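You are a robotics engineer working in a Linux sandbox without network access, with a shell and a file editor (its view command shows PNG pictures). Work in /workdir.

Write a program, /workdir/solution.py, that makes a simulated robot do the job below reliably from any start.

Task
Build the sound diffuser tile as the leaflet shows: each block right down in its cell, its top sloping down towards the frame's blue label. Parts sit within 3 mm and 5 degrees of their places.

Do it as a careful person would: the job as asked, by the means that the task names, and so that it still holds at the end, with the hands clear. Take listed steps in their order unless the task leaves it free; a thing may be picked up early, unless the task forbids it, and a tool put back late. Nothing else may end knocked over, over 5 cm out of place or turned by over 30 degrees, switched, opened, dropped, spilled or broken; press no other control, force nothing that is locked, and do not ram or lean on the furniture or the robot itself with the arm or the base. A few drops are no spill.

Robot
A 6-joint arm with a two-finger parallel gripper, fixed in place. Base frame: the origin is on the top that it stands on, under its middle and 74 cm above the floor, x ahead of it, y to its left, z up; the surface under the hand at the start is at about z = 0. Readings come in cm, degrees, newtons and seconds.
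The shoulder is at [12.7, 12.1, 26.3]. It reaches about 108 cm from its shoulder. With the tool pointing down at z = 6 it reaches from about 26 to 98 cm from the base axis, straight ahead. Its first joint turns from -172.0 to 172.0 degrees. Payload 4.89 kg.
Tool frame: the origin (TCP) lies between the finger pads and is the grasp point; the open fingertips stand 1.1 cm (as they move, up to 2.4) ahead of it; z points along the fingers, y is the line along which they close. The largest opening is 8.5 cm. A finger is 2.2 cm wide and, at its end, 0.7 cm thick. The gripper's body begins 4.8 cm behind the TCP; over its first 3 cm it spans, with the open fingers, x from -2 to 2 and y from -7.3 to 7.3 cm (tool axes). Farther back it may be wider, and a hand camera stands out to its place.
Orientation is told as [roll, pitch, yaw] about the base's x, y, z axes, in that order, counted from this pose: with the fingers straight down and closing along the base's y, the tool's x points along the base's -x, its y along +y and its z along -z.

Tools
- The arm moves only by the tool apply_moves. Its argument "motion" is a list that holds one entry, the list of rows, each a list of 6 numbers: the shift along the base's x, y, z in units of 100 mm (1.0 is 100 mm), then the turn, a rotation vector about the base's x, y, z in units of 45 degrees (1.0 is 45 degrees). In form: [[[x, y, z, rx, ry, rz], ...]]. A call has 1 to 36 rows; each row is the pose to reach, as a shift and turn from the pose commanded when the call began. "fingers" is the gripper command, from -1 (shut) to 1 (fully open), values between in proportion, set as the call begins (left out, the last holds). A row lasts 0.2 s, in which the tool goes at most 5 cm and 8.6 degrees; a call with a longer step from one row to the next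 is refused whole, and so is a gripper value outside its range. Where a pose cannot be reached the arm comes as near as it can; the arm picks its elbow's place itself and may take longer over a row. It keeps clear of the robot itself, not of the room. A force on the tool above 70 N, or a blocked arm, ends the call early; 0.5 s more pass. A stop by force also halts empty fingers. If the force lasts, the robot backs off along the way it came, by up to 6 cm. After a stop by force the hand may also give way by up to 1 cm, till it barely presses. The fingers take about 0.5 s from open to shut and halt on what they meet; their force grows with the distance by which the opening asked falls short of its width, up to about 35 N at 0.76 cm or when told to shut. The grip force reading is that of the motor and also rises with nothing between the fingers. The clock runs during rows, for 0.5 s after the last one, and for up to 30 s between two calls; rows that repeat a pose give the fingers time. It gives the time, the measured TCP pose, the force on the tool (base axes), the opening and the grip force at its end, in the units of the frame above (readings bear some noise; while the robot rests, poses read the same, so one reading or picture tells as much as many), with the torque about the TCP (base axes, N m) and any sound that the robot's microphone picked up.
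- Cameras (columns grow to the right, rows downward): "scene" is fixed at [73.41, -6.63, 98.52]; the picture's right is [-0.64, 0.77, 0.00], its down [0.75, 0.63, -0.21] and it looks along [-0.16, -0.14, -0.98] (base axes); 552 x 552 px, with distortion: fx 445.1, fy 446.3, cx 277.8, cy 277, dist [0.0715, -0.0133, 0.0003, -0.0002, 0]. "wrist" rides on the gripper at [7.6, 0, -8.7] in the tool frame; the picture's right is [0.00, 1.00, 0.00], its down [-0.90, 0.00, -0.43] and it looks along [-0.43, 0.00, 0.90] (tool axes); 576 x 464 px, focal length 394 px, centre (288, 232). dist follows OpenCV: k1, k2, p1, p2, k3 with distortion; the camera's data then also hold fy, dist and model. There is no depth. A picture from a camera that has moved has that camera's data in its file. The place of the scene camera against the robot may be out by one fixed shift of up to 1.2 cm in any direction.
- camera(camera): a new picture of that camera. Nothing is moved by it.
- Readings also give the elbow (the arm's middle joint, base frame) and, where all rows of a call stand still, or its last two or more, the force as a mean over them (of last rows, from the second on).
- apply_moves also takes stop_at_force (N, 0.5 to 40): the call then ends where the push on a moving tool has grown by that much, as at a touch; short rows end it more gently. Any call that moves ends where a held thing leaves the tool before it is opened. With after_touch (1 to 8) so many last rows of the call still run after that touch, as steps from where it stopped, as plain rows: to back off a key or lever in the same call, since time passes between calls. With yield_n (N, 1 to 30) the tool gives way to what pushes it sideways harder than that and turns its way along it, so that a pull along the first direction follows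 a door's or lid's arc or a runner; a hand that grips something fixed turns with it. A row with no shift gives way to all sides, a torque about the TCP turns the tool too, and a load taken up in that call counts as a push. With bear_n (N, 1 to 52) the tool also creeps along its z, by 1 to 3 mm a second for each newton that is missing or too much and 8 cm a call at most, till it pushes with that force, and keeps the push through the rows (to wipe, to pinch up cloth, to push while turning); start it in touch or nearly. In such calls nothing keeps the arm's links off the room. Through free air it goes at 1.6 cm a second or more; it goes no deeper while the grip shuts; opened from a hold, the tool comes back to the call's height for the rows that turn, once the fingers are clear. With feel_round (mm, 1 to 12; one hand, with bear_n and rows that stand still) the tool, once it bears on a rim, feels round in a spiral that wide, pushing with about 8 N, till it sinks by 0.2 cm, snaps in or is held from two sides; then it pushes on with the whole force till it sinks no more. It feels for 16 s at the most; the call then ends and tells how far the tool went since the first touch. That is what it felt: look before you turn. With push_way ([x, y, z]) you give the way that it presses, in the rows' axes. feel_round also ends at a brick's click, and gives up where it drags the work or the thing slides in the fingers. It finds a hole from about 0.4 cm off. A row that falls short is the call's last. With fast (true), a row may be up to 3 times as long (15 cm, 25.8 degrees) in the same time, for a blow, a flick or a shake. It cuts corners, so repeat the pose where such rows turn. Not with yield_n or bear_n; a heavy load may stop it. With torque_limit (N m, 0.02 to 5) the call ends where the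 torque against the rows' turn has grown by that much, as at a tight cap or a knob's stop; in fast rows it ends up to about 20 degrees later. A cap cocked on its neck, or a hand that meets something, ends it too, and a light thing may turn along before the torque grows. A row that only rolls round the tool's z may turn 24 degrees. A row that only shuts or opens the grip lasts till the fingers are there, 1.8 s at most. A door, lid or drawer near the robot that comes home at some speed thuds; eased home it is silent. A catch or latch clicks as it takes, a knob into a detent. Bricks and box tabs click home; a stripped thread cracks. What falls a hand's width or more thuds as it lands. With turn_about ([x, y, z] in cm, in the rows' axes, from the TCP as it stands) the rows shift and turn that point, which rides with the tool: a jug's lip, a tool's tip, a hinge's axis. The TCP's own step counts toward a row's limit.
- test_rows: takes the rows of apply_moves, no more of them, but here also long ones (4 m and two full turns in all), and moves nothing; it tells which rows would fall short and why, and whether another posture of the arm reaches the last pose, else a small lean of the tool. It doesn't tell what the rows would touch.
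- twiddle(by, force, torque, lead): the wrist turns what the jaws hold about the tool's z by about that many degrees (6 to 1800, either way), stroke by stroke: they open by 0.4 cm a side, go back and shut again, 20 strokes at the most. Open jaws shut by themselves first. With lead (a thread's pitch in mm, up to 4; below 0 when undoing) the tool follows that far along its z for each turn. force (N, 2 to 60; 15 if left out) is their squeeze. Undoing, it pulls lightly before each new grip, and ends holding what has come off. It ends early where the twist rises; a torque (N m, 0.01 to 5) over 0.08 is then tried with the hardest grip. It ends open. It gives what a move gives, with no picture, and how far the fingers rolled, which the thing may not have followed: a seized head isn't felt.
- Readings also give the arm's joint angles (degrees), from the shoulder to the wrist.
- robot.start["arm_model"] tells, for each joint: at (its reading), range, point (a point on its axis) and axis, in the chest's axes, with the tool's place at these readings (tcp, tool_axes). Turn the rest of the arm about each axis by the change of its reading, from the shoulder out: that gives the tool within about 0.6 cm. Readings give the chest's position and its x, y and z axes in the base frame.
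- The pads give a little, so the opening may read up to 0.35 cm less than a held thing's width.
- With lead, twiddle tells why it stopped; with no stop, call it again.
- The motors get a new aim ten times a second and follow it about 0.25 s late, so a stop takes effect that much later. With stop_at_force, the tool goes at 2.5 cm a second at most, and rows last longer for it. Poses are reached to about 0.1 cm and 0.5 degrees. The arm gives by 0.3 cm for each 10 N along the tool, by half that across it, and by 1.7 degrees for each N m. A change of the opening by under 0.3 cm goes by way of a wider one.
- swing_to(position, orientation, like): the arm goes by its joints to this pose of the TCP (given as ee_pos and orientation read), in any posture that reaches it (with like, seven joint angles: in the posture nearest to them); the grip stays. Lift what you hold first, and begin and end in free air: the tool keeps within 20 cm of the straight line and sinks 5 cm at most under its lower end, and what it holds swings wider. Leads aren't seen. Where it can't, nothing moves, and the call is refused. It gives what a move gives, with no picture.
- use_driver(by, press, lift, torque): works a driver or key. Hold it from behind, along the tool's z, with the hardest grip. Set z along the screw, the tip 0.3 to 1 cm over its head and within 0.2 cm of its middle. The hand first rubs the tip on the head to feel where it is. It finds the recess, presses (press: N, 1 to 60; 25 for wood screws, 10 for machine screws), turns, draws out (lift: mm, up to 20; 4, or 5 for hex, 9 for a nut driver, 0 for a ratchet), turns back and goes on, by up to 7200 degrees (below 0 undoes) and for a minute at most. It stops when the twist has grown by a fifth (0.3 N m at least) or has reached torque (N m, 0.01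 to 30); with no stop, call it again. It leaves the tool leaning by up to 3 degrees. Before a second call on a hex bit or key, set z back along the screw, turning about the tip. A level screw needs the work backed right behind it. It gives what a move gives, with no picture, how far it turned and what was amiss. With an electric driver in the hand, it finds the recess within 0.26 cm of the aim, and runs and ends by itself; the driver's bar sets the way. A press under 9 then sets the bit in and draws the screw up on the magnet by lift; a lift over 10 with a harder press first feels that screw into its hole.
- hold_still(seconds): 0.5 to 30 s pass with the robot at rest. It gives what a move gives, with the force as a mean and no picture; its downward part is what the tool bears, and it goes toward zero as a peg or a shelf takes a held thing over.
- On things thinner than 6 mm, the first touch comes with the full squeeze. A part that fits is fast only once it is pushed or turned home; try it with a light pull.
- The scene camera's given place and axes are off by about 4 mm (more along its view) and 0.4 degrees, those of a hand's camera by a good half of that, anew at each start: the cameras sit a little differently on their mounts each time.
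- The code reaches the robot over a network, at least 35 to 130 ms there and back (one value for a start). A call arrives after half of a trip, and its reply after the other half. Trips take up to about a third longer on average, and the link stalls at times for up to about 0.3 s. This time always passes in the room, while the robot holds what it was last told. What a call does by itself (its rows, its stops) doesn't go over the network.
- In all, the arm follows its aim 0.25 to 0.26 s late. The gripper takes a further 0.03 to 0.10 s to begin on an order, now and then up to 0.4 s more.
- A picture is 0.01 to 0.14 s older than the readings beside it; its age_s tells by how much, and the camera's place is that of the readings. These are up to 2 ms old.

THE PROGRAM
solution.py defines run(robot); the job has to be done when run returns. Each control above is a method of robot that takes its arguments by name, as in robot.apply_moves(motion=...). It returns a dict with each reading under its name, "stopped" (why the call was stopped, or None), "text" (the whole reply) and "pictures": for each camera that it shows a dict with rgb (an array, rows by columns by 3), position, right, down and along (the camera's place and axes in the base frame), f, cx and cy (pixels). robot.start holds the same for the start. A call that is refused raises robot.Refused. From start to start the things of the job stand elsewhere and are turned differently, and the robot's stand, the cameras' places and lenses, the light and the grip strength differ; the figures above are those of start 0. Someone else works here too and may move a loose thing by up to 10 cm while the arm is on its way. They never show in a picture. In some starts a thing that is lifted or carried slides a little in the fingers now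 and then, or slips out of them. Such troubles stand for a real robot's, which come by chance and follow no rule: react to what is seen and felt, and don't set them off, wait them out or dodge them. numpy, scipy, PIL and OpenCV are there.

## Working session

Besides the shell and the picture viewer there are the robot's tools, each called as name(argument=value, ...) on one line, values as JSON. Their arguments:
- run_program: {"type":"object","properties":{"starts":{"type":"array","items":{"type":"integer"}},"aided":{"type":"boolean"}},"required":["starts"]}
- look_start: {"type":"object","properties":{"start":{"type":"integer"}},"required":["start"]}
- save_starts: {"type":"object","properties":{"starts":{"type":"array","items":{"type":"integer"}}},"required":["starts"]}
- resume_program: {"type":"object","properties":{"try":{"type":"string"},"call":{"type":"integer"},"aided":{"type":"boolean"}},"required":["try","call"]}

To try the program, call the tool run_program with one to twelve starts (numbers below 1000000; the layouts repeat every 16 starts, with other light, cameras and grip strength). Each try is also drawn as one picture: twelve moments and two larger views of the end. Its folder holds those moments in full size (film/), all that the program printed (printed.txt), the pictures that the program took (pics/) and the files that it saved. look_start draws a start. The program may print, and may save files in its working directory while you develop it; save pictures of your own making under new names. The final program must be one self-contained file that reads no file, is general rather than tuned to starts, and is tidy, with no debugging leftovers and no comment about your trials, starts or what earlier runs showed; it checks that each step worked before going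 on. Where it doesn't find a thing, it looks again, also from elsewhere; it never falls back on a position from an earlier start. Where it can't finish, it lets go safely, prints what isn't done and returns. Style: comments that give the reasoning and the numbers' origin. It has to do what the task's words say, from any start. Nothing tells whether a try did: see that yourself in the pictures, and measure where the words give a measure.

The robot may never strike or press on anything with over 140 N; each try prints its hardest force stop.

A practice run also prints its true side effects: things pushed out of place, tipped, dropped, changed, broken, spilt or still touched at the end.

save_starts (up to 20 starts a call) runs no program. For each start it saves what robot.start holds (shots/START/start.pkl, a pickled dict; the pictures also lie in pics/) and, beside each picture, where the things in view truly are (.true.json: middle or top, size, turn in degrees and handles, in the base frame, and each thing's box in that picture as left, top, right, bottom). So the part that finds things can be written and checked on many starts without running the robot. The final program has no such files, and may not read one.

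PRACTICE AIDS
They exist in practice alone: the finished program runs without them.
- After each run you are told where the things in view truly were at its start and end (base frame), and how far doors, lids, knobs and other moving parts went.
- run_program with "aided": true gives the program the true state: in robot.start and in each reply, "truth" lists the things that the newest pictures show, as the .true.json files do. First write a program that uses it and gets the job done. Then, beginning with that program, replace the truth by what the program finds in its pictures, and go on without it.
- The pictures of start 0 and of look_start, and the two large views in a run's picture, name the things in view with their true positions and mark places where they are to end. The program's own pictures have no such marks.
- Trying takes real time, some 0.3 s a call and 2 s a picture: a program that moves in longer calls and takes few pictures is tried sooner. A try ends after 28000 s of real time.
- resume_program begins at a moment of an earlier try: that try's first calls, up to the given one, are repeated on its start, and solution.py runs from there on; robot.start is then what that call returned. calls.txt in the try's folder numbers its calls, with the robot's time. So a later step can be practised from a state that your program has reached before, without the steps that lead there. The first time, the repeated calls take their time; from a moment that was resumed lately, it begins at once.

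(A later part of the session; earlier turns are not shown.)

run_program(starts=[208,209,210,211,212,213,214,215])

```text
start 208: the program ran to its end; ended at 535 s after 215 calls; force stops 1, the hardest at 70 N; side effects: none; picture: runs/039_start208/film.png
truly, at the start (base frame, cm): diffuser frame middle [61.9, -28.7, 1.3], turned 178.0 degrees; short diffuser block middle [81.6, -28.3, 2.3], turned -55.0 degrees; short diffuser block middle [33.1, -18.1, 2.3], turned -162.0 degrees; medium diffuser block middle [46.2, -17.1, 3.5], turned 7.0 degrees; medium diffuser block middle [77.6, -12.1, 3.5], turned 60.0 degrees; medium diffuser block middle [45.9, -42.9, 3.5], turned 83.0 degrees; tall diffuser block middle [80.0, -42.1, 4.8], turned -92.0 degrees; tall diffuser block middle [24.5, -27.3, 4.8], turned 172.0 degrees; tall diffuser block middle [90.3, -33.4, 4.8], turned -40.0 degrees; tallest diffuser block middle [34.1, -31.4, 6.0], turned 173.0 degrees; tallest diffuser block middle [92.3, -23.9, 6.0], turned 81.0 degrees
truly, at the end (base frame, cm): diffuser frame middle [62.0, -28.5, 1.3], turned 178.0 degrees; short diffuser block middle [64.3, -33.5, 3.4], turned 178.0 degrees; short diffuser block middle [64.6, -23.8, 3.4], turned 179.0 degrees; medium diffuser block middle [54.5, -33.2, 4.6], turned 178.0 degrees; medium diffuser block middle [69.5, -23.9, 4.6], turned 178.0 degrees; medium diffuser block middle [59.6, -28.5, 4.6], turned 178.0 degrees; tall diffuser block middle [69.2, -33.6, 5.9], turned 178.0 degrees; tall diffuser block middle [54.7, -28.3, 5.9], turned 178.0 degrees; tall diffuser block middle [59.8, -23.6, 5.9], turned 178.0 degrees; tallest diffuser block middle [59.4, -33.3, 7.1], turned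 178.0 degrees; tallest diffuser block middle [64.4, -28.6, 7.1], turned 178.0 degrees; leaflet middle [63.2, -57.2, 20.3], turned -179.0 degrees
Looking again: the block was lost in lifting it.
The tile is built.

start 209: the program ran to its end; ended at 515 s after 225 calls; force stops 0; side effects: none; picture: runs/039_start209/film.png
truly, at the start (base frame, cm): diffuser frame middle [57.7, -34.8, 1.3], turned 162.0 degrees; short diffuser block middle [63.6, -14.5, 2.3], turned -103.0 degrees; short diffuser block middle [33.9, -12.3, 2.3], turned -159.0 degrees; medium diffuser block middle [51.2, -15.7, 3.5], turned -12.0 degrees; medium diffuser block middle [90.8, -24.1, 3.5], turned -108.0 degrees; medium diffuser block middle [37.1, -30.9, 3.5], turned 105.0 degrees; tall diffuser block middle [82.6, -32.4, 4.8], turned -64.0 degrees; tall diffuser block middle [29.9, -33.6, 4.8], turned -8.0 degrees; tall diffuser block middle [85.7, -40.1, 4.8], turned -34.0 degrees; tallest diffuser block middle [33.5, -42.6, 6.0], turned 137.0 degrees; tallest diffuser block middle [98.1, -36.1, 6.0], turned 147.0 degrees
truly, at the end (base frame, cm): diffuser frame middle [57.9, -34.7, 1.3], turned 163.0 degrees; short diffuser block middle [58.8, -40.0, 3.4], turned 163.0 degrees; short diffuser block middle [61.7, -30.7, 3.4], turned 163.0 degrees; medium diffuser block middle [49.5, -37.1, 4.6], turned 163.0 degrees; medium diffuser block middle [66.4, -32.2, 4.6], turned 163.0 degrees; medium diffuser block middle [55.6, -34.0, 4.6], turned 163.0 degrees; tall diffuser block middle [63.5, -41.5, 5.9], turned 163.0 degrees; tall diffuser block middle [57.1, -29.3, 5.9], turned 163.0 degrees; tall diffuser block middle [51.0, -32.5, 5.9],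 turned 163.0 degrees; tallest diffuser block middle [54.2, -38.7, 7.1], turned 163.0 degrees; tallest diffuser block middle [60.3, -35.4, 7.1], turned 163.0 degrees; leaflet middle [58.1, -57.7, 20.3], turned -179.0 degrees
Looking again: a yellow block is not where it was.
The tile is built.

start 210: the program ran to its end; ended at 815 s after 297 calls; force stops 0; side effects: none; picture: runs/039_start210/film.png
truly, at the start (base frame, cm): diffuser frame middle [55.5, -33.4, 1.3], turned 176.0 degrees; short diffuser block middle [70.4, -11.3, 2.3], turned -84.0 degrees; short diffuser block middle [43.1, -10.9, 2.3], turned -173.0 degrees; medium diffuser block middle [49.2, -19.6, 3.5], turned 1.0 degrees; medium diffuser block middle [80.6, -5.7, 3.5], turned -102.0 degrees; medium diffuser block middle [36.6, -31.2, 3.5], turned 63.0 degrees; tall diffuser block middle [72.9, -39.0, 4.8], turned 82.0 degrees; tall diffuser block middle [27.0, -41.5, 4.8], turned -61.0 degrees; tall diffuser block middle [83.7, -42.5, 4.8], turned -10.0 degrees; tallest diffuser block middle [36.9, -40.1, 6.0], turned -36.0 degrees; tallest diffuser block middle [88.3, -29.4, 6.0], turned -64.0 degrees
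truly, at the end (base frame, cm): diffuser frame middle [55.6, -33.2, 1.3], turned 176.0 degrees; short diffuser block middle [58.4, -28.5, 3.4], turned 176.0 degrees; short diffuser block middle [57.6, -38.3, 3.4], turned 176.0 degrees; medium diffuser block middle [47.9, -37.6, 4.6], turned 176.0 degrees; medium diffuser block middle [63.2, -28.8, 4.6], turned 176.0 degrees; medium diffuser block middle [53.1, -33.1, 4.6], turned 176.0 degrees; tall diffuser block middle [48.3, -32.7, 5.9], turned 176.0 degrees; tall diffuser block middle [62.5, -38.6, 5.9], turned 176.0 degrees; tall diffuser block middle [53.5, -28.1, 5.9], turned 176.0 degrees; tallest diffuser block middle [52.8, -37.9, 7.1], turned 176.0 degrees; tallest diffuser block middle [58.0, -33.4, 7.1], turned 176.0 degrees; leaflet middle [58.4, -57.2, 20.3], turned -179.0 degrees
Looking again: the block slipped out.
Looking again: the block slipped out.
Looking again: the block slipped out.
The tile is built.

start 211: the program ran to its end; ended at 637 s after 265 calls; force stops 0; side effects: none; picture: runs/039_start211/film.png
truly, at the start (base frame, cm): diffuser frame middle [14.2, -57.0, 1.3], turned 137.0 degrees; short diffuser block middle [32.7, -41.3, 2.3], turned -113.0 degrees; short diffuser block middle [10.4, -30.5, 2.3], turned 104.0 degrees; medium diffuser block middle [24.1, -31.8, 3.5], turned -51.0 degrees; medium diffuser block middle [42.3, -65.6, 3.5], turned 0.0 degrees; medium diffuser block middle [4.0, -35.0, 3.5], turned 58.0 degrees; tall diffuser block middle [27.3, -65.9, 4.8], turned 134.0 degrees; tall diffuser block middle [-10.1, -27.3, 4.8], turned 17.0 degrees; tall diffuser block middle [31.8, -71.9, 4.8], turned 36.0 degrees; tallest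 diffuser block middle [-6.7, -44.8, 6.0], turned 108.0 degrees; tallest diffuser block middle [32.3, -80.8, 6.0], turned -38.0 degrees
truly, at the end (base frame, cm): diffuser frame middle [14.2, -57.1, 1.3], turned 137.0 degrees; short diffuser block middle [12.6, -62.3, 3.4], turned 136.0 degrees; short diffuser block middle [19.4, -55.2, 3.4], turned 137.0 degrees; medium diffuser block middle [12.5, -55.4, 4.6], turned 137.0 degrees; medium diffuser block middle [22.9, -58.6, 4.6], turned 137.0 degrees; medium diffuser block middle [5.6, -55.6, 4.6], turned 137.0 degrees; tall diffuser block middle [16.2, -65.7, 5.9], turned 137.0 degrees; tall diffuser block middle [8.9, -52.0, 5.9], turned 136.0 degrees; tall diffuser block middle [15.8, -51.9, 5.9], turned 137.0 degrees; tallest diffuser block middle [16.0, -58.8, 7.1], turned 136.0 degrees; tallest diffuser block middle [9.1, -59.0, 7.1], turned 137.0 degrees; leaflet middle [-2.2, -71.5, 20.3], turned 135.0 degrees
Looking again: the block slipped out.
The tile is built.

start 212: the program ran to its end; ended at 1230 s after 480 calls; force stops 0; side effects: none; picture: runs/039_start212/film.png
truly, at the start (base frame, cm): diffuser frame middle [35.7, -42.7, 1.3], turned 174.0 degrees; short diffuser block middle [24.0, -24.7, 2.3], turned -23.0 degrees; short diffuser block middle [23.3, -72.0, 2.3], turned -66.0 degrees; medium diffuser block middle [11.8, -50.0, 3.5], turned 113.0 degrees; medium diffuser block middle [15.9, -30.3, 3.5], turned 156.0 degrees; medium diffuser block middle [34.4, -56.7, 3.5], turned 159.0 degrees; tall diffuser block middle [35.5, -25.5, 4.8], turned 43.0 degrees; tall diffuser block middle [48.5, -72.2, 4.8], turned 39.0 degrees; tall diffuser block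 middle [49.0, -15.1, 4.8], turned -83.0 degrees; tallest diffuser block middle [39.9, -64.8, 6.0], turned -116.0 degrees; tallest diffuser block middle [32.9, -11.9, 6.0], turned -153.0 degrees
truly, at the end (base frame, cm): diffuser frame middle [35.1, -42.9, 1.3], turned -178.0 degrees; short diffuser block middle [37.7, -47.7, 3.4], turned -178.0 degrees; short diffuser block middle [37.3, -38.0, 3.4], turned -178.0 degrees; medium diffuser block middle [28.0, -48.0, 4.6], turned -178.0 degrees; medium diffuser block middle [32.6, -43.0, 4.6], turned -178.0 degrees; medium diffuser block middle [42.2, -37.8, 4.6], turned -178.0 degrees; tall diffuser block middle [42.6, -47.5, 5.9], turned -178.0 degrees; tall diffuser block middle [27.8, -43.1, 5.9], turned -177.0 degrees; tall diffuser block middle [32.5, -38.1, 5.9], turned -178.0 degrees; tallest diffuser block middle [32.8, -47.9, 7.1], turned -178.0 degrees; tallest diffuser block middle [37.6, -42.8, 7.1], turned -178.0 degrees; leaflet middle [57.6, -41.2, 20.3], turned -88.0 degrees
Looking again: the block slipped out.
Looking again: the block in the fingers can't be made out.
Looking again: the block doesn't reach the bench.
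Looking again: the block doesn't reach the bench.
Looking again: the block doesn't reach the bench.
Looking again: the block doesn't reach the bench.
Looking again: the block doesn't reach the bench.
Looking again: the block slipped out.
Looking again: a teal block is not where it was.
Looking again: the block slipped out.
Looking again: the block slipped out.
Looking again: a white block is not where it was.
Looking again: the block slipped out.
The tile is built.

start 213: the program ran to its end; ended at 519 s after 216 calls; force stops 0; side effects: none; picture: runs/039_start213/film.png
truly, at the start (base frame, cm): diffuser frame middle [55.8, -41.3, 1.3], turned 3.0 degrees; short diffuser block middle [81.8, -24.9, 2.3], turned -120.0 degrees; short diffuser block middle [30.4, -24.1, 2.3], turned 167.0 degrees; medium diffuser block middle [47.9, -19.9, 3.5], turned 41.0 degrees; medium diffuser block middle [85.9, -8.2, 3.5], turned 95.0 degrees; medium diffuser block middle [39.7, -23.9, 3.5], turned 75.0 degrees; tall diffuser block middle [72.7, -33.5, 4.8], turned 44.0 degrees; tall diffuser block middle [26.7, -33.6, 4.8], turned 161.0 degrees; tall diffuser block middle [81.2, -42.5, 4.8], turned 42.0 degrees; tallest diffuser block middle [32.6, -46.3, 6.0], turned 20.0 degrees; tallest diffuser block middle [89.3, -40.3, 6.0], turned -60.0 degrees; output valve middle [11.4, -29.0, 5.5], turned 180.0 degrees; valve shield middle [10.7, -37.5, 2.7], turned 0.0 degrees; leaflet middle [58.0, -57.4, 20.3], turned 180.0 degrees; rectifier valve middle [5.2, -29.0, 5.7], turned -180.0 degrees; valve shield middle [3.7, -37.5, 2.7], turned 0.0 degrees
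truly, at the end (base frame, cm): diffuser frame middle [55.9, -37.8, 1.3], turned -4.0 degrees; short diffuser block middle [53.9, -32.8, 3.4], turned -4.0 degrees; short diffuser block middle [53.2, -42.5, 3.4], turned -4.0 degrees; medium diffuser block middle [63.6, -33.5, 4.6], turned -4.0 degrees; medium diffuser block middle [48.3, -42.2, 4.6], turned -5.0 degrees; medium diffuser block middle [58.4, -38.0, 4.6], turned -4.0 degrees; tall diffuser block middle [49.0, -32.5, 5.9], turned -4.0 degrees; tall diffuser block middle [63.2, -38.4, 5.9], turned -5.0 degrees; tall diffuser block middle [58.0, -42.9, 5.9], turned -4.0 degrees; tallest diffuser block middle [58.8, -33.2, 7.1], turned -4.0 degrees; tallest diffuser block middle [53.5, -37.7, 7.1], turned -4.0 degrees; leaflet middle [58.0, -57.4, 20.3], turned 180.0 degrees
The tile is built.

start 214: the program ran to its end; ended at 534 s after 227 calls; force stops 0; side effects: none; picture: runs/039_start214/film.png
truly, at the start (base frame, cm): diffuser frame middle [68.1, -34.8, 1.3], turned 35.0 degrees; short diffuser block middle [74.7, -14.5, 2.3], turned -94.0 degrees; short diffuser block middle [38.1, -20.7, 2.3], turned 148.0 degrees; medium diffuser block middle [62.3, -14.7, 3.5], turned 9.0 degrees; medium diffuser block middle [88.7, -10.4, 3.5], turned -114.0 degrees; medium diffuser block middle [47.1, -23.4, 3.5], turned 83.0 degrees; tall diffuser block middle [93.3, -29.2, 4.8], turned -44.0 degrees; tall diffuser block middle [33.1, -36.1, 4.8], turned -97.0 degrees; tall diffuser block middle [87.6, -39.5, 4.8], turned 23.0 degrees; tallest diffuser block middle [41.6, -31.3, 6.0], turned 170.0 degrees; tallest diffuser block middle [101.0, -38.4, 6.0], turned 34.0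 degrees
truly, at the end (base frame, cm): diffuser frame middle [73.5, -32.5, 1.3], turned 37.0 degrees; short diffuser block middle [68.6, -30.2, 3.4], turned 37.0 degrees; short diffuser block middle [74.5, -37.9, 3.4], turned 37.0 degrees; medium diffuser block middle [76.4, -24.2, 4.6], turned 38.0 degrees; medium diffuser block middle [75.5, -31.1, 4.6], turned 37.0 degrees; medium diffuser block middle [70.7, -40.8, 4.6], turned 37.0 degrees; tall diffuser block middle [78.4, -34.9, 5.9], turned 37.0 degrees; tall diffuser block middle [79.4, -28.1, 5.9], turned 37.0 degrees; tall diffuser block middle [64.8, -33.1, 5.9], turned 37.0 degrees; tallest diffuser block middle [72.5, -27.1, 7.1], turned 37.0 degrees; tallest diffuser block middle [71.6, -34.0, 7.1], turned 37.0 degrees; leaflet middle [68.6, -56.8, 20.3], turned -180.0 degrees
Looking again: the fingers met something.
The tile is built.

start 215: the program ran to its end; ended at 764 s after 309 calls; force stops 0; side effects: none; picture: runs/039_start215/film.png
truly, at the start (base frame, cm): diffuser frame middle [67.7, -35.8, 1.3], turned -98.0 degrees; short diffuser block middle [84.2, -23.1, 2.3], turned -118.0 degrees; short diffuser block middle [38.4, -23.2, 2.3], turned -151.0 degrees; medium diffuser block middle [51.5, -22.6, 3.5], turned 38.0 degrees; medium diffuser block middle [81.3, -7.5, 3.5], turned 167.0 degrees; medium diffuser block middle [48.5, -33.9, 3.5], turned 161.0 degrees; tall diffuser block middle [84.0, -39.3, 4.8], turned -161.0 degrees; tall diffuser block middle [40.4, -31.7, 4.8], turned 38.0 degrees; tall diffuser block middle [92.0, -33.1, 4.8], turned 19.0 degrees; tallest diffuser block middle [45.3, -41.8, 6.0], turned 174.0 degrees; tallest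 diffuser block middle [97.3, -25.5, 6.0], turned -144.0 degrees; output valve middle [21.4, -29.0, 5.5], turned 180.0 degrees; small valve middle [18.4, -23.0, 3.9], turned 180.0 degrees; rectifier valve middle [15.2, -29.0, 5.7], turned -180.0 degrees; small valve middle [12.2, -23.0, 3.9], turned 180.0 degrees; valve shield middle [20.7, -37.5, 2.7], turned 0.0 degrees
truly, at the end (base frame, cm): diffuser frame middle [67.2, -33.9, 1.3], turned -83.0 degrees; short diffuser block middle [71.7, -30.9, 3.4], turned -83.0 degrees; short diffuser block middle [62.1, -32.1, 3.4], turned -83.0 degrees; medium diffuser block middle [67.5, -36.4, 4.6], turned -84.0 degrees; medium diffuser block middle [61.4, -27.3, 4.6], turned -83.0 degrees; medium diffuser block middle [73.0, -40.6, 4.6], turned -83.0 degrees; tall diffuser block middle [68.1, -41.2, 5.9], turned -83.0 degrees; tall diffuser block middle [62.7, -36.9, 5.9], turned -83.0 degrees; tall diffuser block middle [71.1, -26.0, 5.9], turned -83.0 degrees; tallest diffuser block middle [72.3, -35.8, 7.1], turned -83.0 degrees; tallest diffuser block middle [66.9, -31.5, 7.1], turned -83.0 degrees; leaflet middle [67.8, -56.8, 20.3], turned 179.0 degrees
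Looking again: a teal block is not where it was.
Looking again: the block was lost in lifting it.
Looking again: the block slipped out.
Looking again: the block slipped out.
Looking again: the arm was stopped on its way.
The tile is built.
```

```bash
cd /workdir; for s in 208 212 214; do echo == $s; awk '{print $1,$2,$4}' runs/039_start$s/calls.txt | tr '\n' ';' | sed 's/apply_moves/m/g; s/camera/C/g' | cut -c1-2700; echo; done; grep -v -E "^[0-9]+ [0-9.]+ s (apply_moves|camera)$" runs/039_start208/calls.txt | head
```

```text
== 208
1 1.6 m;2 3.8 m;3 3.9 C;4 8.3 m;5 8.4 C;6 11.7 m;7 11.7 C;8 14.8 m;9 14.9 C;10 18.9 m;11 18.9 C;12 22.9 m;13 23.0 C;14 27.6 m;15 30.8 m;16 30.8 C;17 34.9 m;18 35.0 C;19 35.1 C;20 38.2 m;21 38.3 C;22 41.3 m;23 41.3 C;24 41.5 C;25 65.3 m;26 66.9 m;27 67.0 C;28 69.1 m;29 72.7 m;30 72.8 C;31 74.6 m;32 76.2 m;33 79.2 m;34 82.0 m;35 86.0 m;36 86.1 C;37 91.7 m;38 94.2 m;39 111.6 m;40 113.2 m;41 115.2 m;42 115.3 C;43 119.3 m;44 121.0 m;45 121.1 C;46 123.3 m;47 127.1 m;48 127.2 C;49 128.5 m;50 130.1 m;51 133.9 m;52 137.9 m;53 138.0 C;54 143.5 m;55 146.1 m;56 162.9 m;57 164.5 m;58 166.5 m;59 166.6 C;60 170.5 m;61 174.0 m;62 175.4 m;63 175.5 C;64 177.9 m;65 181.4 m;66 181.5 C;67 183.3 m;68 185.3 m;69 186.5 m;70 189.1 m;71 190.1 m;72 191.5 m;73 194.9 m;74 198.3 m;75 198.4 C;76 198.5 C;77 201.7 m;78 201.8 C;79 205.7 m;80 209.5 m;81 209.6 C;82 209.8 C;83 232.1 m;84 232.2 C;85 234.5 m;86 238.1 m;87 238.2 C;88 239.9 m;89 241.6 m;90 245.4 m;91 249.2 m;92 253.3 m;93 253.4 C;94 259.0 m;95 261.6 m;96 263.8 m;97 265.8 m;98 265.8 C;99 268.2 m;100 269.6 m;101 269.7 C;102 272.1 m;103 275.7 m;104 275.8 C;105 277.8 m;106 279.4 m;107 283.8 m;108 285.6 m;109 285.7 C;110 292.0 m;111 295.0 m;112 297.6 m;113 299.2 m;114 301.2 m;115 301.3 C;116 304.5 m;117 304.6 C;118 307.0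 m;119 310.6 m;120 310.7 C;121 312.0 m;122 313.6 m;123 316.4 m;124 319.2 m;125 322.1 m;126 322.1 C;127 329.9 m;128 332.5 m;129 334.1 m;130 336.1 m;131 336.2 C;132 340.0 m;133 343.2 m;134 343.2 C;135 345.8 m;136 349.4 m;137 349.4 C;138 351.2 m;139 352.8 m;140 357.2 m;141 360.1 m;142 360.2 C;143 366.9 m;144 369.5 m;145 371.5 m;146 373.5 m;147 373.6 C;148 376.7 m;149 376.8 C;150 379.4 m;151 383.0 m;152 383.1 C;153 384.4 m;154 386.0 m;155 390.2 m;156 394.4 m;157 396.2 m;158 396.3 C;159 403.0 m;160 405.1 m;161 407.7 m;162 408.9 m;163 410.8 m;164 411.0 C;165 416.1 m;166 420.7 m;167 420.7 C;168 428.0 m;169 431.6 m;170 431.7 C;171 433.1 m;172 434.7 m;173 438.5 m;174 438.6 C;175 445.4 m;176 448.1 m;177 450.7 m;178 452.3 m;179 454.3 m;180 454.4 C;181 458.3 m;182 458.4 C;183 460.8 m;184 464.3 m;185 464.4 C;186 465.9 m;187 467.5 m;188 470.9 m;189 471.0 C;190 478.3 m;191 480.9 m;192 483.5 m;193 487.5 m;194 488.6 m;195 490.6 m;196 490.7 C;197 494.9 m;198 494.9 C;199 497.6 m;200 501.4 m;201 501.4 C;202 503.3 m;203 504.9 m;204 509.3 m;205 509.4 C;206 516.9 m;207 520.9 m;208 523.5 m;209 525.7 m;210 527.7 m;211 527.8 C;212 531.1 m;213 531.2 C;214 534.8 m;215 534.9 C;

== 212
1 1.8 m;2 5.3 m;3 5.4 C;4 9.9 m;5 10.1 C;6 13.2 m;7 13.4 C;8 16.5 m;9 16.7 C;10 20.6 m;11 20.8 C;12 24.4 m;13 24.5 C;14 28.8 m;15 28.9 C;16 32.9 m;17 33.0 C;18 33.2 C;19 36.4 m;20 36.5 C;21 39.7 m;22 39.8 C;23 40.0 C;24 64.7 m;25 66.3 m;26 66.5 C;27 67.6 m;28 71.2 m;29 71.4 C;30 72.7 m;31 74.5 m;32 75.8 m;33 77.8 m;34 77.9 C;35 81.5 m;36 84.5 m;37 86.4 m;38 86.5 C;39 88.7 m;40 92.5 m;41 92.7 C;42 94.2 m;43 96.0 m;44 99.5 m;45 102.8 m;46 106.8 m;47 107.0 C;48 112.6 m;49 115.2 m;50 117.4 m;51 119.4 m;52 119.5 C;53 124.4 m;54 126.2 m;55 126.3 C;56 128.6 m;57 132.2 m;58 132.4 C;59 133.9 m;60 135.6 m;61 138.4 m;62 141.1 m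;63 145.2 m;64 145.3 C;65 150.8 m;66 153.5 m;67 155.9 m;68 158.0 m;69 158.1 C;70 161.1 m;71 162.6 m;72 162.7 C;73 165.2 m;74 168.9 m;75 169.0 C;76 170.8 m;77 172.5 m;78 175.9 m;79 177.3 m;80 181.1 m;81 181.2 C;82 181.4 C;83 184.6 m;84 184.7 C;85 187.9 m;86 188.0 C;87 188.2 C;88 222.8 m;89 223.0 C;90 229.4 m;91 233.3 m;92 233.4 C;93 235.2 m;94 236.9 m;95 240.8 m;96 245.1 m;97 245.2 C;98 249.6 m;99 249.7 C;100 256.3 m;101 260.4 m;102 260.5 C;103 265.9 m;104 267.5 m;105 267.7 C;106 273.1 m;107 274.6 m;108 274.7 C;109 280.0 m;110 281.7 m;111 282.7 m;112 282.8 C;113 288.7 m;114 292.9 m;115 293.0 C;116 298.9 m;117 300.5 m;118 300.7 C;119 306.3 m;120 307.8 m;121 307.9 C;122 314.0 m;123 315.6 m;124 316.6 m;125 316.8 C;126 322.2 m;127 326.4 m;128 326.5 C;129 332.3 m;130 334.0 m;131 334.1 C;132 339.4 m;133 341.1 m;134 341.2 C;135 347.0 m;136 348.6 m;137 349.6 m;138 349.8 C;139 355.4 m;140 359.5 m;141 359.6 C;142 365.4 m;143 367.1 m;144 367.2 C;145 372.6 m;146 374.2 m;147 374.4 C;148 379.5 m;149 381.1 m;150 382.2 m;151 382.3 C;152 388.1 m;153 392.3 m;154 392.4 C;155 397.5 m;156 399.1 m;157 399.2 C;158 404.3 m;159 405.9 m;160 406.1 C;161 411.1 m;162 412.8 m;163 414.8 m;164 415.0 C;165 417.7 m;166 418.8 m;167 420.4 m;168 424.5 m;169 424.6 C;170 424.8 C;171 429.2 m;172 433.4 m;173 433.5 C;174 437.7 m;175 437.8 C;176 438.0 C;177 458.7 m;178 458.9 C;179 461.1 m;180 465.0 m;181 465.1 C;182 467.0 m;183 468.6 m;184 471.9 m;185 474.8 m;186 474.9 C;187 480.7 m;188 482.2 m;189 484.9 m;190 486.1 m;191 488.1 m;192 488.2 C;193 491.9 m;194 494.9 m;195 496.4 m;196 496.5 C;197 504.6 m;198 505.6 m;199 506.9 m;200 509.8 m;201 509.9 C;202 510.1 C;203 513.5 m;204 513.6 C;205 517.0 m;206 517.1 C;207 517.3 C;208 537.0 m;209 540.0 m;210 540.2 C;211 542.4 m;212 546.2 m;213 546.4 C;214 548.2 m;215 549.9 m;216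 553.8 m;217 555.7 m;218 555.8 C;219 561.6 m;220 564.6 m;221 567.3 m;222 569.3 m;223 571.4 m;224 571.5 C;225 574.5 m;226 574.6 C;227 577.4 m;228 581.0 m;229 581.1 C;230 583.0 m;231 584.6 m;232 588.7 m;233 591.6 m;234 591.7 C;235 597.5 m;236 599.0 m;237 601.6 m;238 603.8 m;

== 214
1 1.4 m;2 3.4 m;3 3.5 C;4 7.6 m;5 7.7 C;6 11.0 m;7 11.1 C;8 14.3 m;9 14.3 C;10 18.3 m;11 18.4 C;12 22.3 m;13 22.4 C;14 26.8 m;15 30.2 m;16 30.3 C;17 34.0 m;18 34.1 C;19 34.3 C;20 37.5 m;21 37.6 C;22 41.7 m;23 45.7 m;24 45.8 C;25 46.0 C;26 69.8 m;27 71.4 m;28 71.4 C;29 73.0 m;30 76.6 m;31 79.2 m;32 80.4 m;33 81.8 m;34 85.5 m;35 85.6 C;36 85.7 C;37 89.3 m;38 92.7 m;39 92.8 C;40 95.7 m;41 95.8 C;42 96.0 C;43 117.7 m;44 119.3 m;45 119.4 C;46 122.0 m;47 125.6 m;48 125.6 C;49 127.0 m;50 128.6 m;51 131.6 m;52 134.6 m;53 138.8 m;54 138.9 C;55 145.6 m;56 148.2 m;57 149.7 m;58 151.7 m;59 151.8 C;60 155.5 m;61 157.3 m;62 157.3 C;63 159.7 m;64 163.3 m;65 163.4 C;66 165.2 m;67 166.8 m;68 171.4 m;69 176.0 m;70 180.1 m;71 180.1 C;72 185.6 m;73 188.1 m;74 189.8 m;75 191.8 m;76 191.9 C;77 195.2 m;78 196.6 m;79 196.7 C;80 199.0 m;81 202.6 m;82 202.7 C;83 204.4 m;84 206.1 m;85 208.9 m;86 213.0 m;87 213.1 C;88 218.5 m;89 221.1 m;90 223.1 m;91 225.1 m;92 225.2 C;93 228.5 m;94 231.5 m;95 232.9 m;96 233.0 C;97 235.3 m;98 239.1 m;99 239.2 C;100 240.5 m;101 242.1 m;102 245.5 m;103 248.7 m;104 250.5 m;105 250.6 C;106 257.4 m;107 260.1 m;108 262.7 m;109 264.3 m;110 266.3 m;111 266.4 C;112 269.8 m;113 271.2 m;114 271.3 C;115 273.8 m;116 277.4 m;117 277.4 C;118 279.2 m;119 280.9 m;120 284.5 m;121 287.3 m;122 287.4 C;123 293.5 m;124 296.1 m;125 298.6 m;126 300.6 m;127 302.6 m;128 302.7 C;129 306.5 m;130 306.6 C;131 309.1 m;132 312.7 m;133 312.8 C;134 314.1 m;135 315.7 m;136 318.9 m;137 321.8 m;138 321.9 C;139 328.7 m;140 331.3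 m;141 332.9 m;142 334.9 m;143 335.0 C;144 340.0 m;145 344.4 m;146 344.4 C;147 346.8 m;148 350.4 m;149 350.4 C;150 352.4 m;151 354.0 m;152 358.0 m;153 359.9 m;154 359.9 C;155 366.5 m;156 369.7 m;157 372.3 m;158 373.9 m;159 375.9 m;160 376.0 C;161 380.8 m;162 380.8 C;163 383.3 m;164 386.9 m;165 387.0 C;166 388.3 m;167 389.9 m;168 392.9 m;169 395.9 m;170 396.0 C;171 403.5 m;172 407.0 m;173 409.6 m;174 411.6 m;175 413.6 m;176 413.7 C;177 418.5 m;178 422.5 m;179 422.6 C;180 425.2 m;181 428.8 m;182 428.9 C;183 430.7 m;184 432.3 m;185 436.7 m;186 440.9 m;187 441.0 C;188 447.0 m;189 449.6 m;190 452.2 m;191 454.3 m;192 456.3 m;193 456.4 C;194 460.8 m;195 460.9 C;196 463.2 m;197 466.8 m;198 466.9 C;199 468.7 m;200 470.3 m;201 474.5 m;202 478.6 m;203 478.6 C;204 485.0 m;205 486.2 m;206 488.1 m;207 488.2 C;208 491.6 m;209 491.7 C;210 493.4 m;211 497.0 m;212 497.1 C;213 498.9 m;214 500.5 m;215 504.1 m;216 504.2 C;217 512.1 m;218 515.5 m;219 518.0 m;220 519.6 m;221 521.6 m;222 521.7 C;223 524.2 m;224 524.3 C;225 529.2 m;226 533.7 m;227 533.8 C;
```

View /workdir/runs/039_start208/film.png

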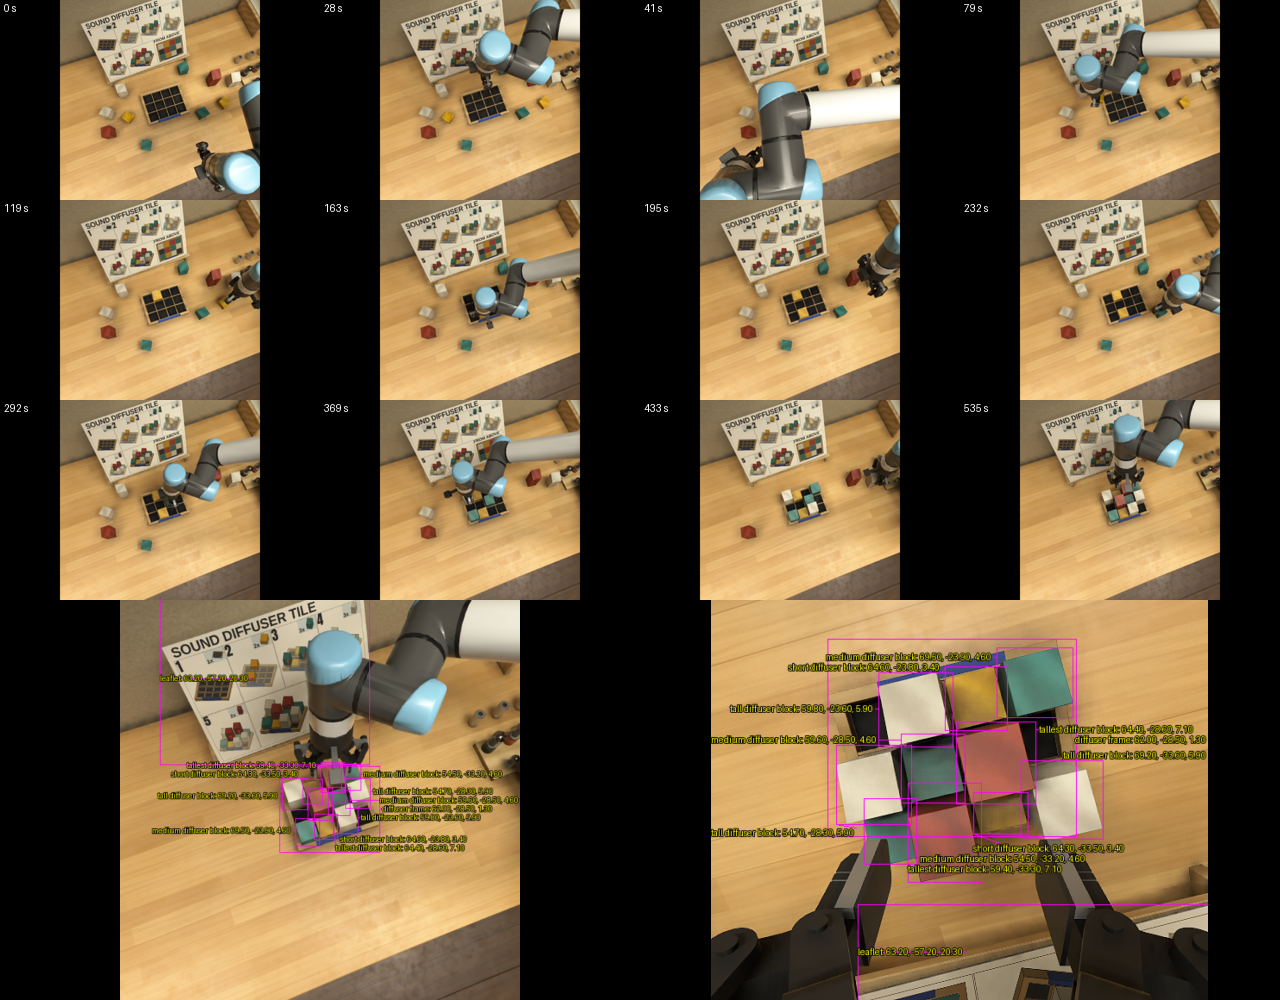

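```bash
cd /workdir; md5sum solution.py final_candidate2.py; wc -l src/*.py solution.py; ls runs | tail -20
```

```text
f749c890e6b07d6e1a01d8b373bf2355  solution.py
f749c890e6b07d6e1a01d8b373bf2355  final_candidate2.py
   249 src/a_geometry.py
   126 src/b_robot.py
   521 src/c_vision.py
    57 src/d_arm.py
   366 src/e_plan.py
   464 src/f_job.py
  1766 solution.py
  3549 total
037_start174
037_start175
037_start176
037_start179
037_start181
037_start185
038_start181
038_start182
038_start183
038_start184
038_start197
038_start201
039_start208
039_start209
039_start210
039_start211
039_start212
039_start213
039_start214
039_start215
```

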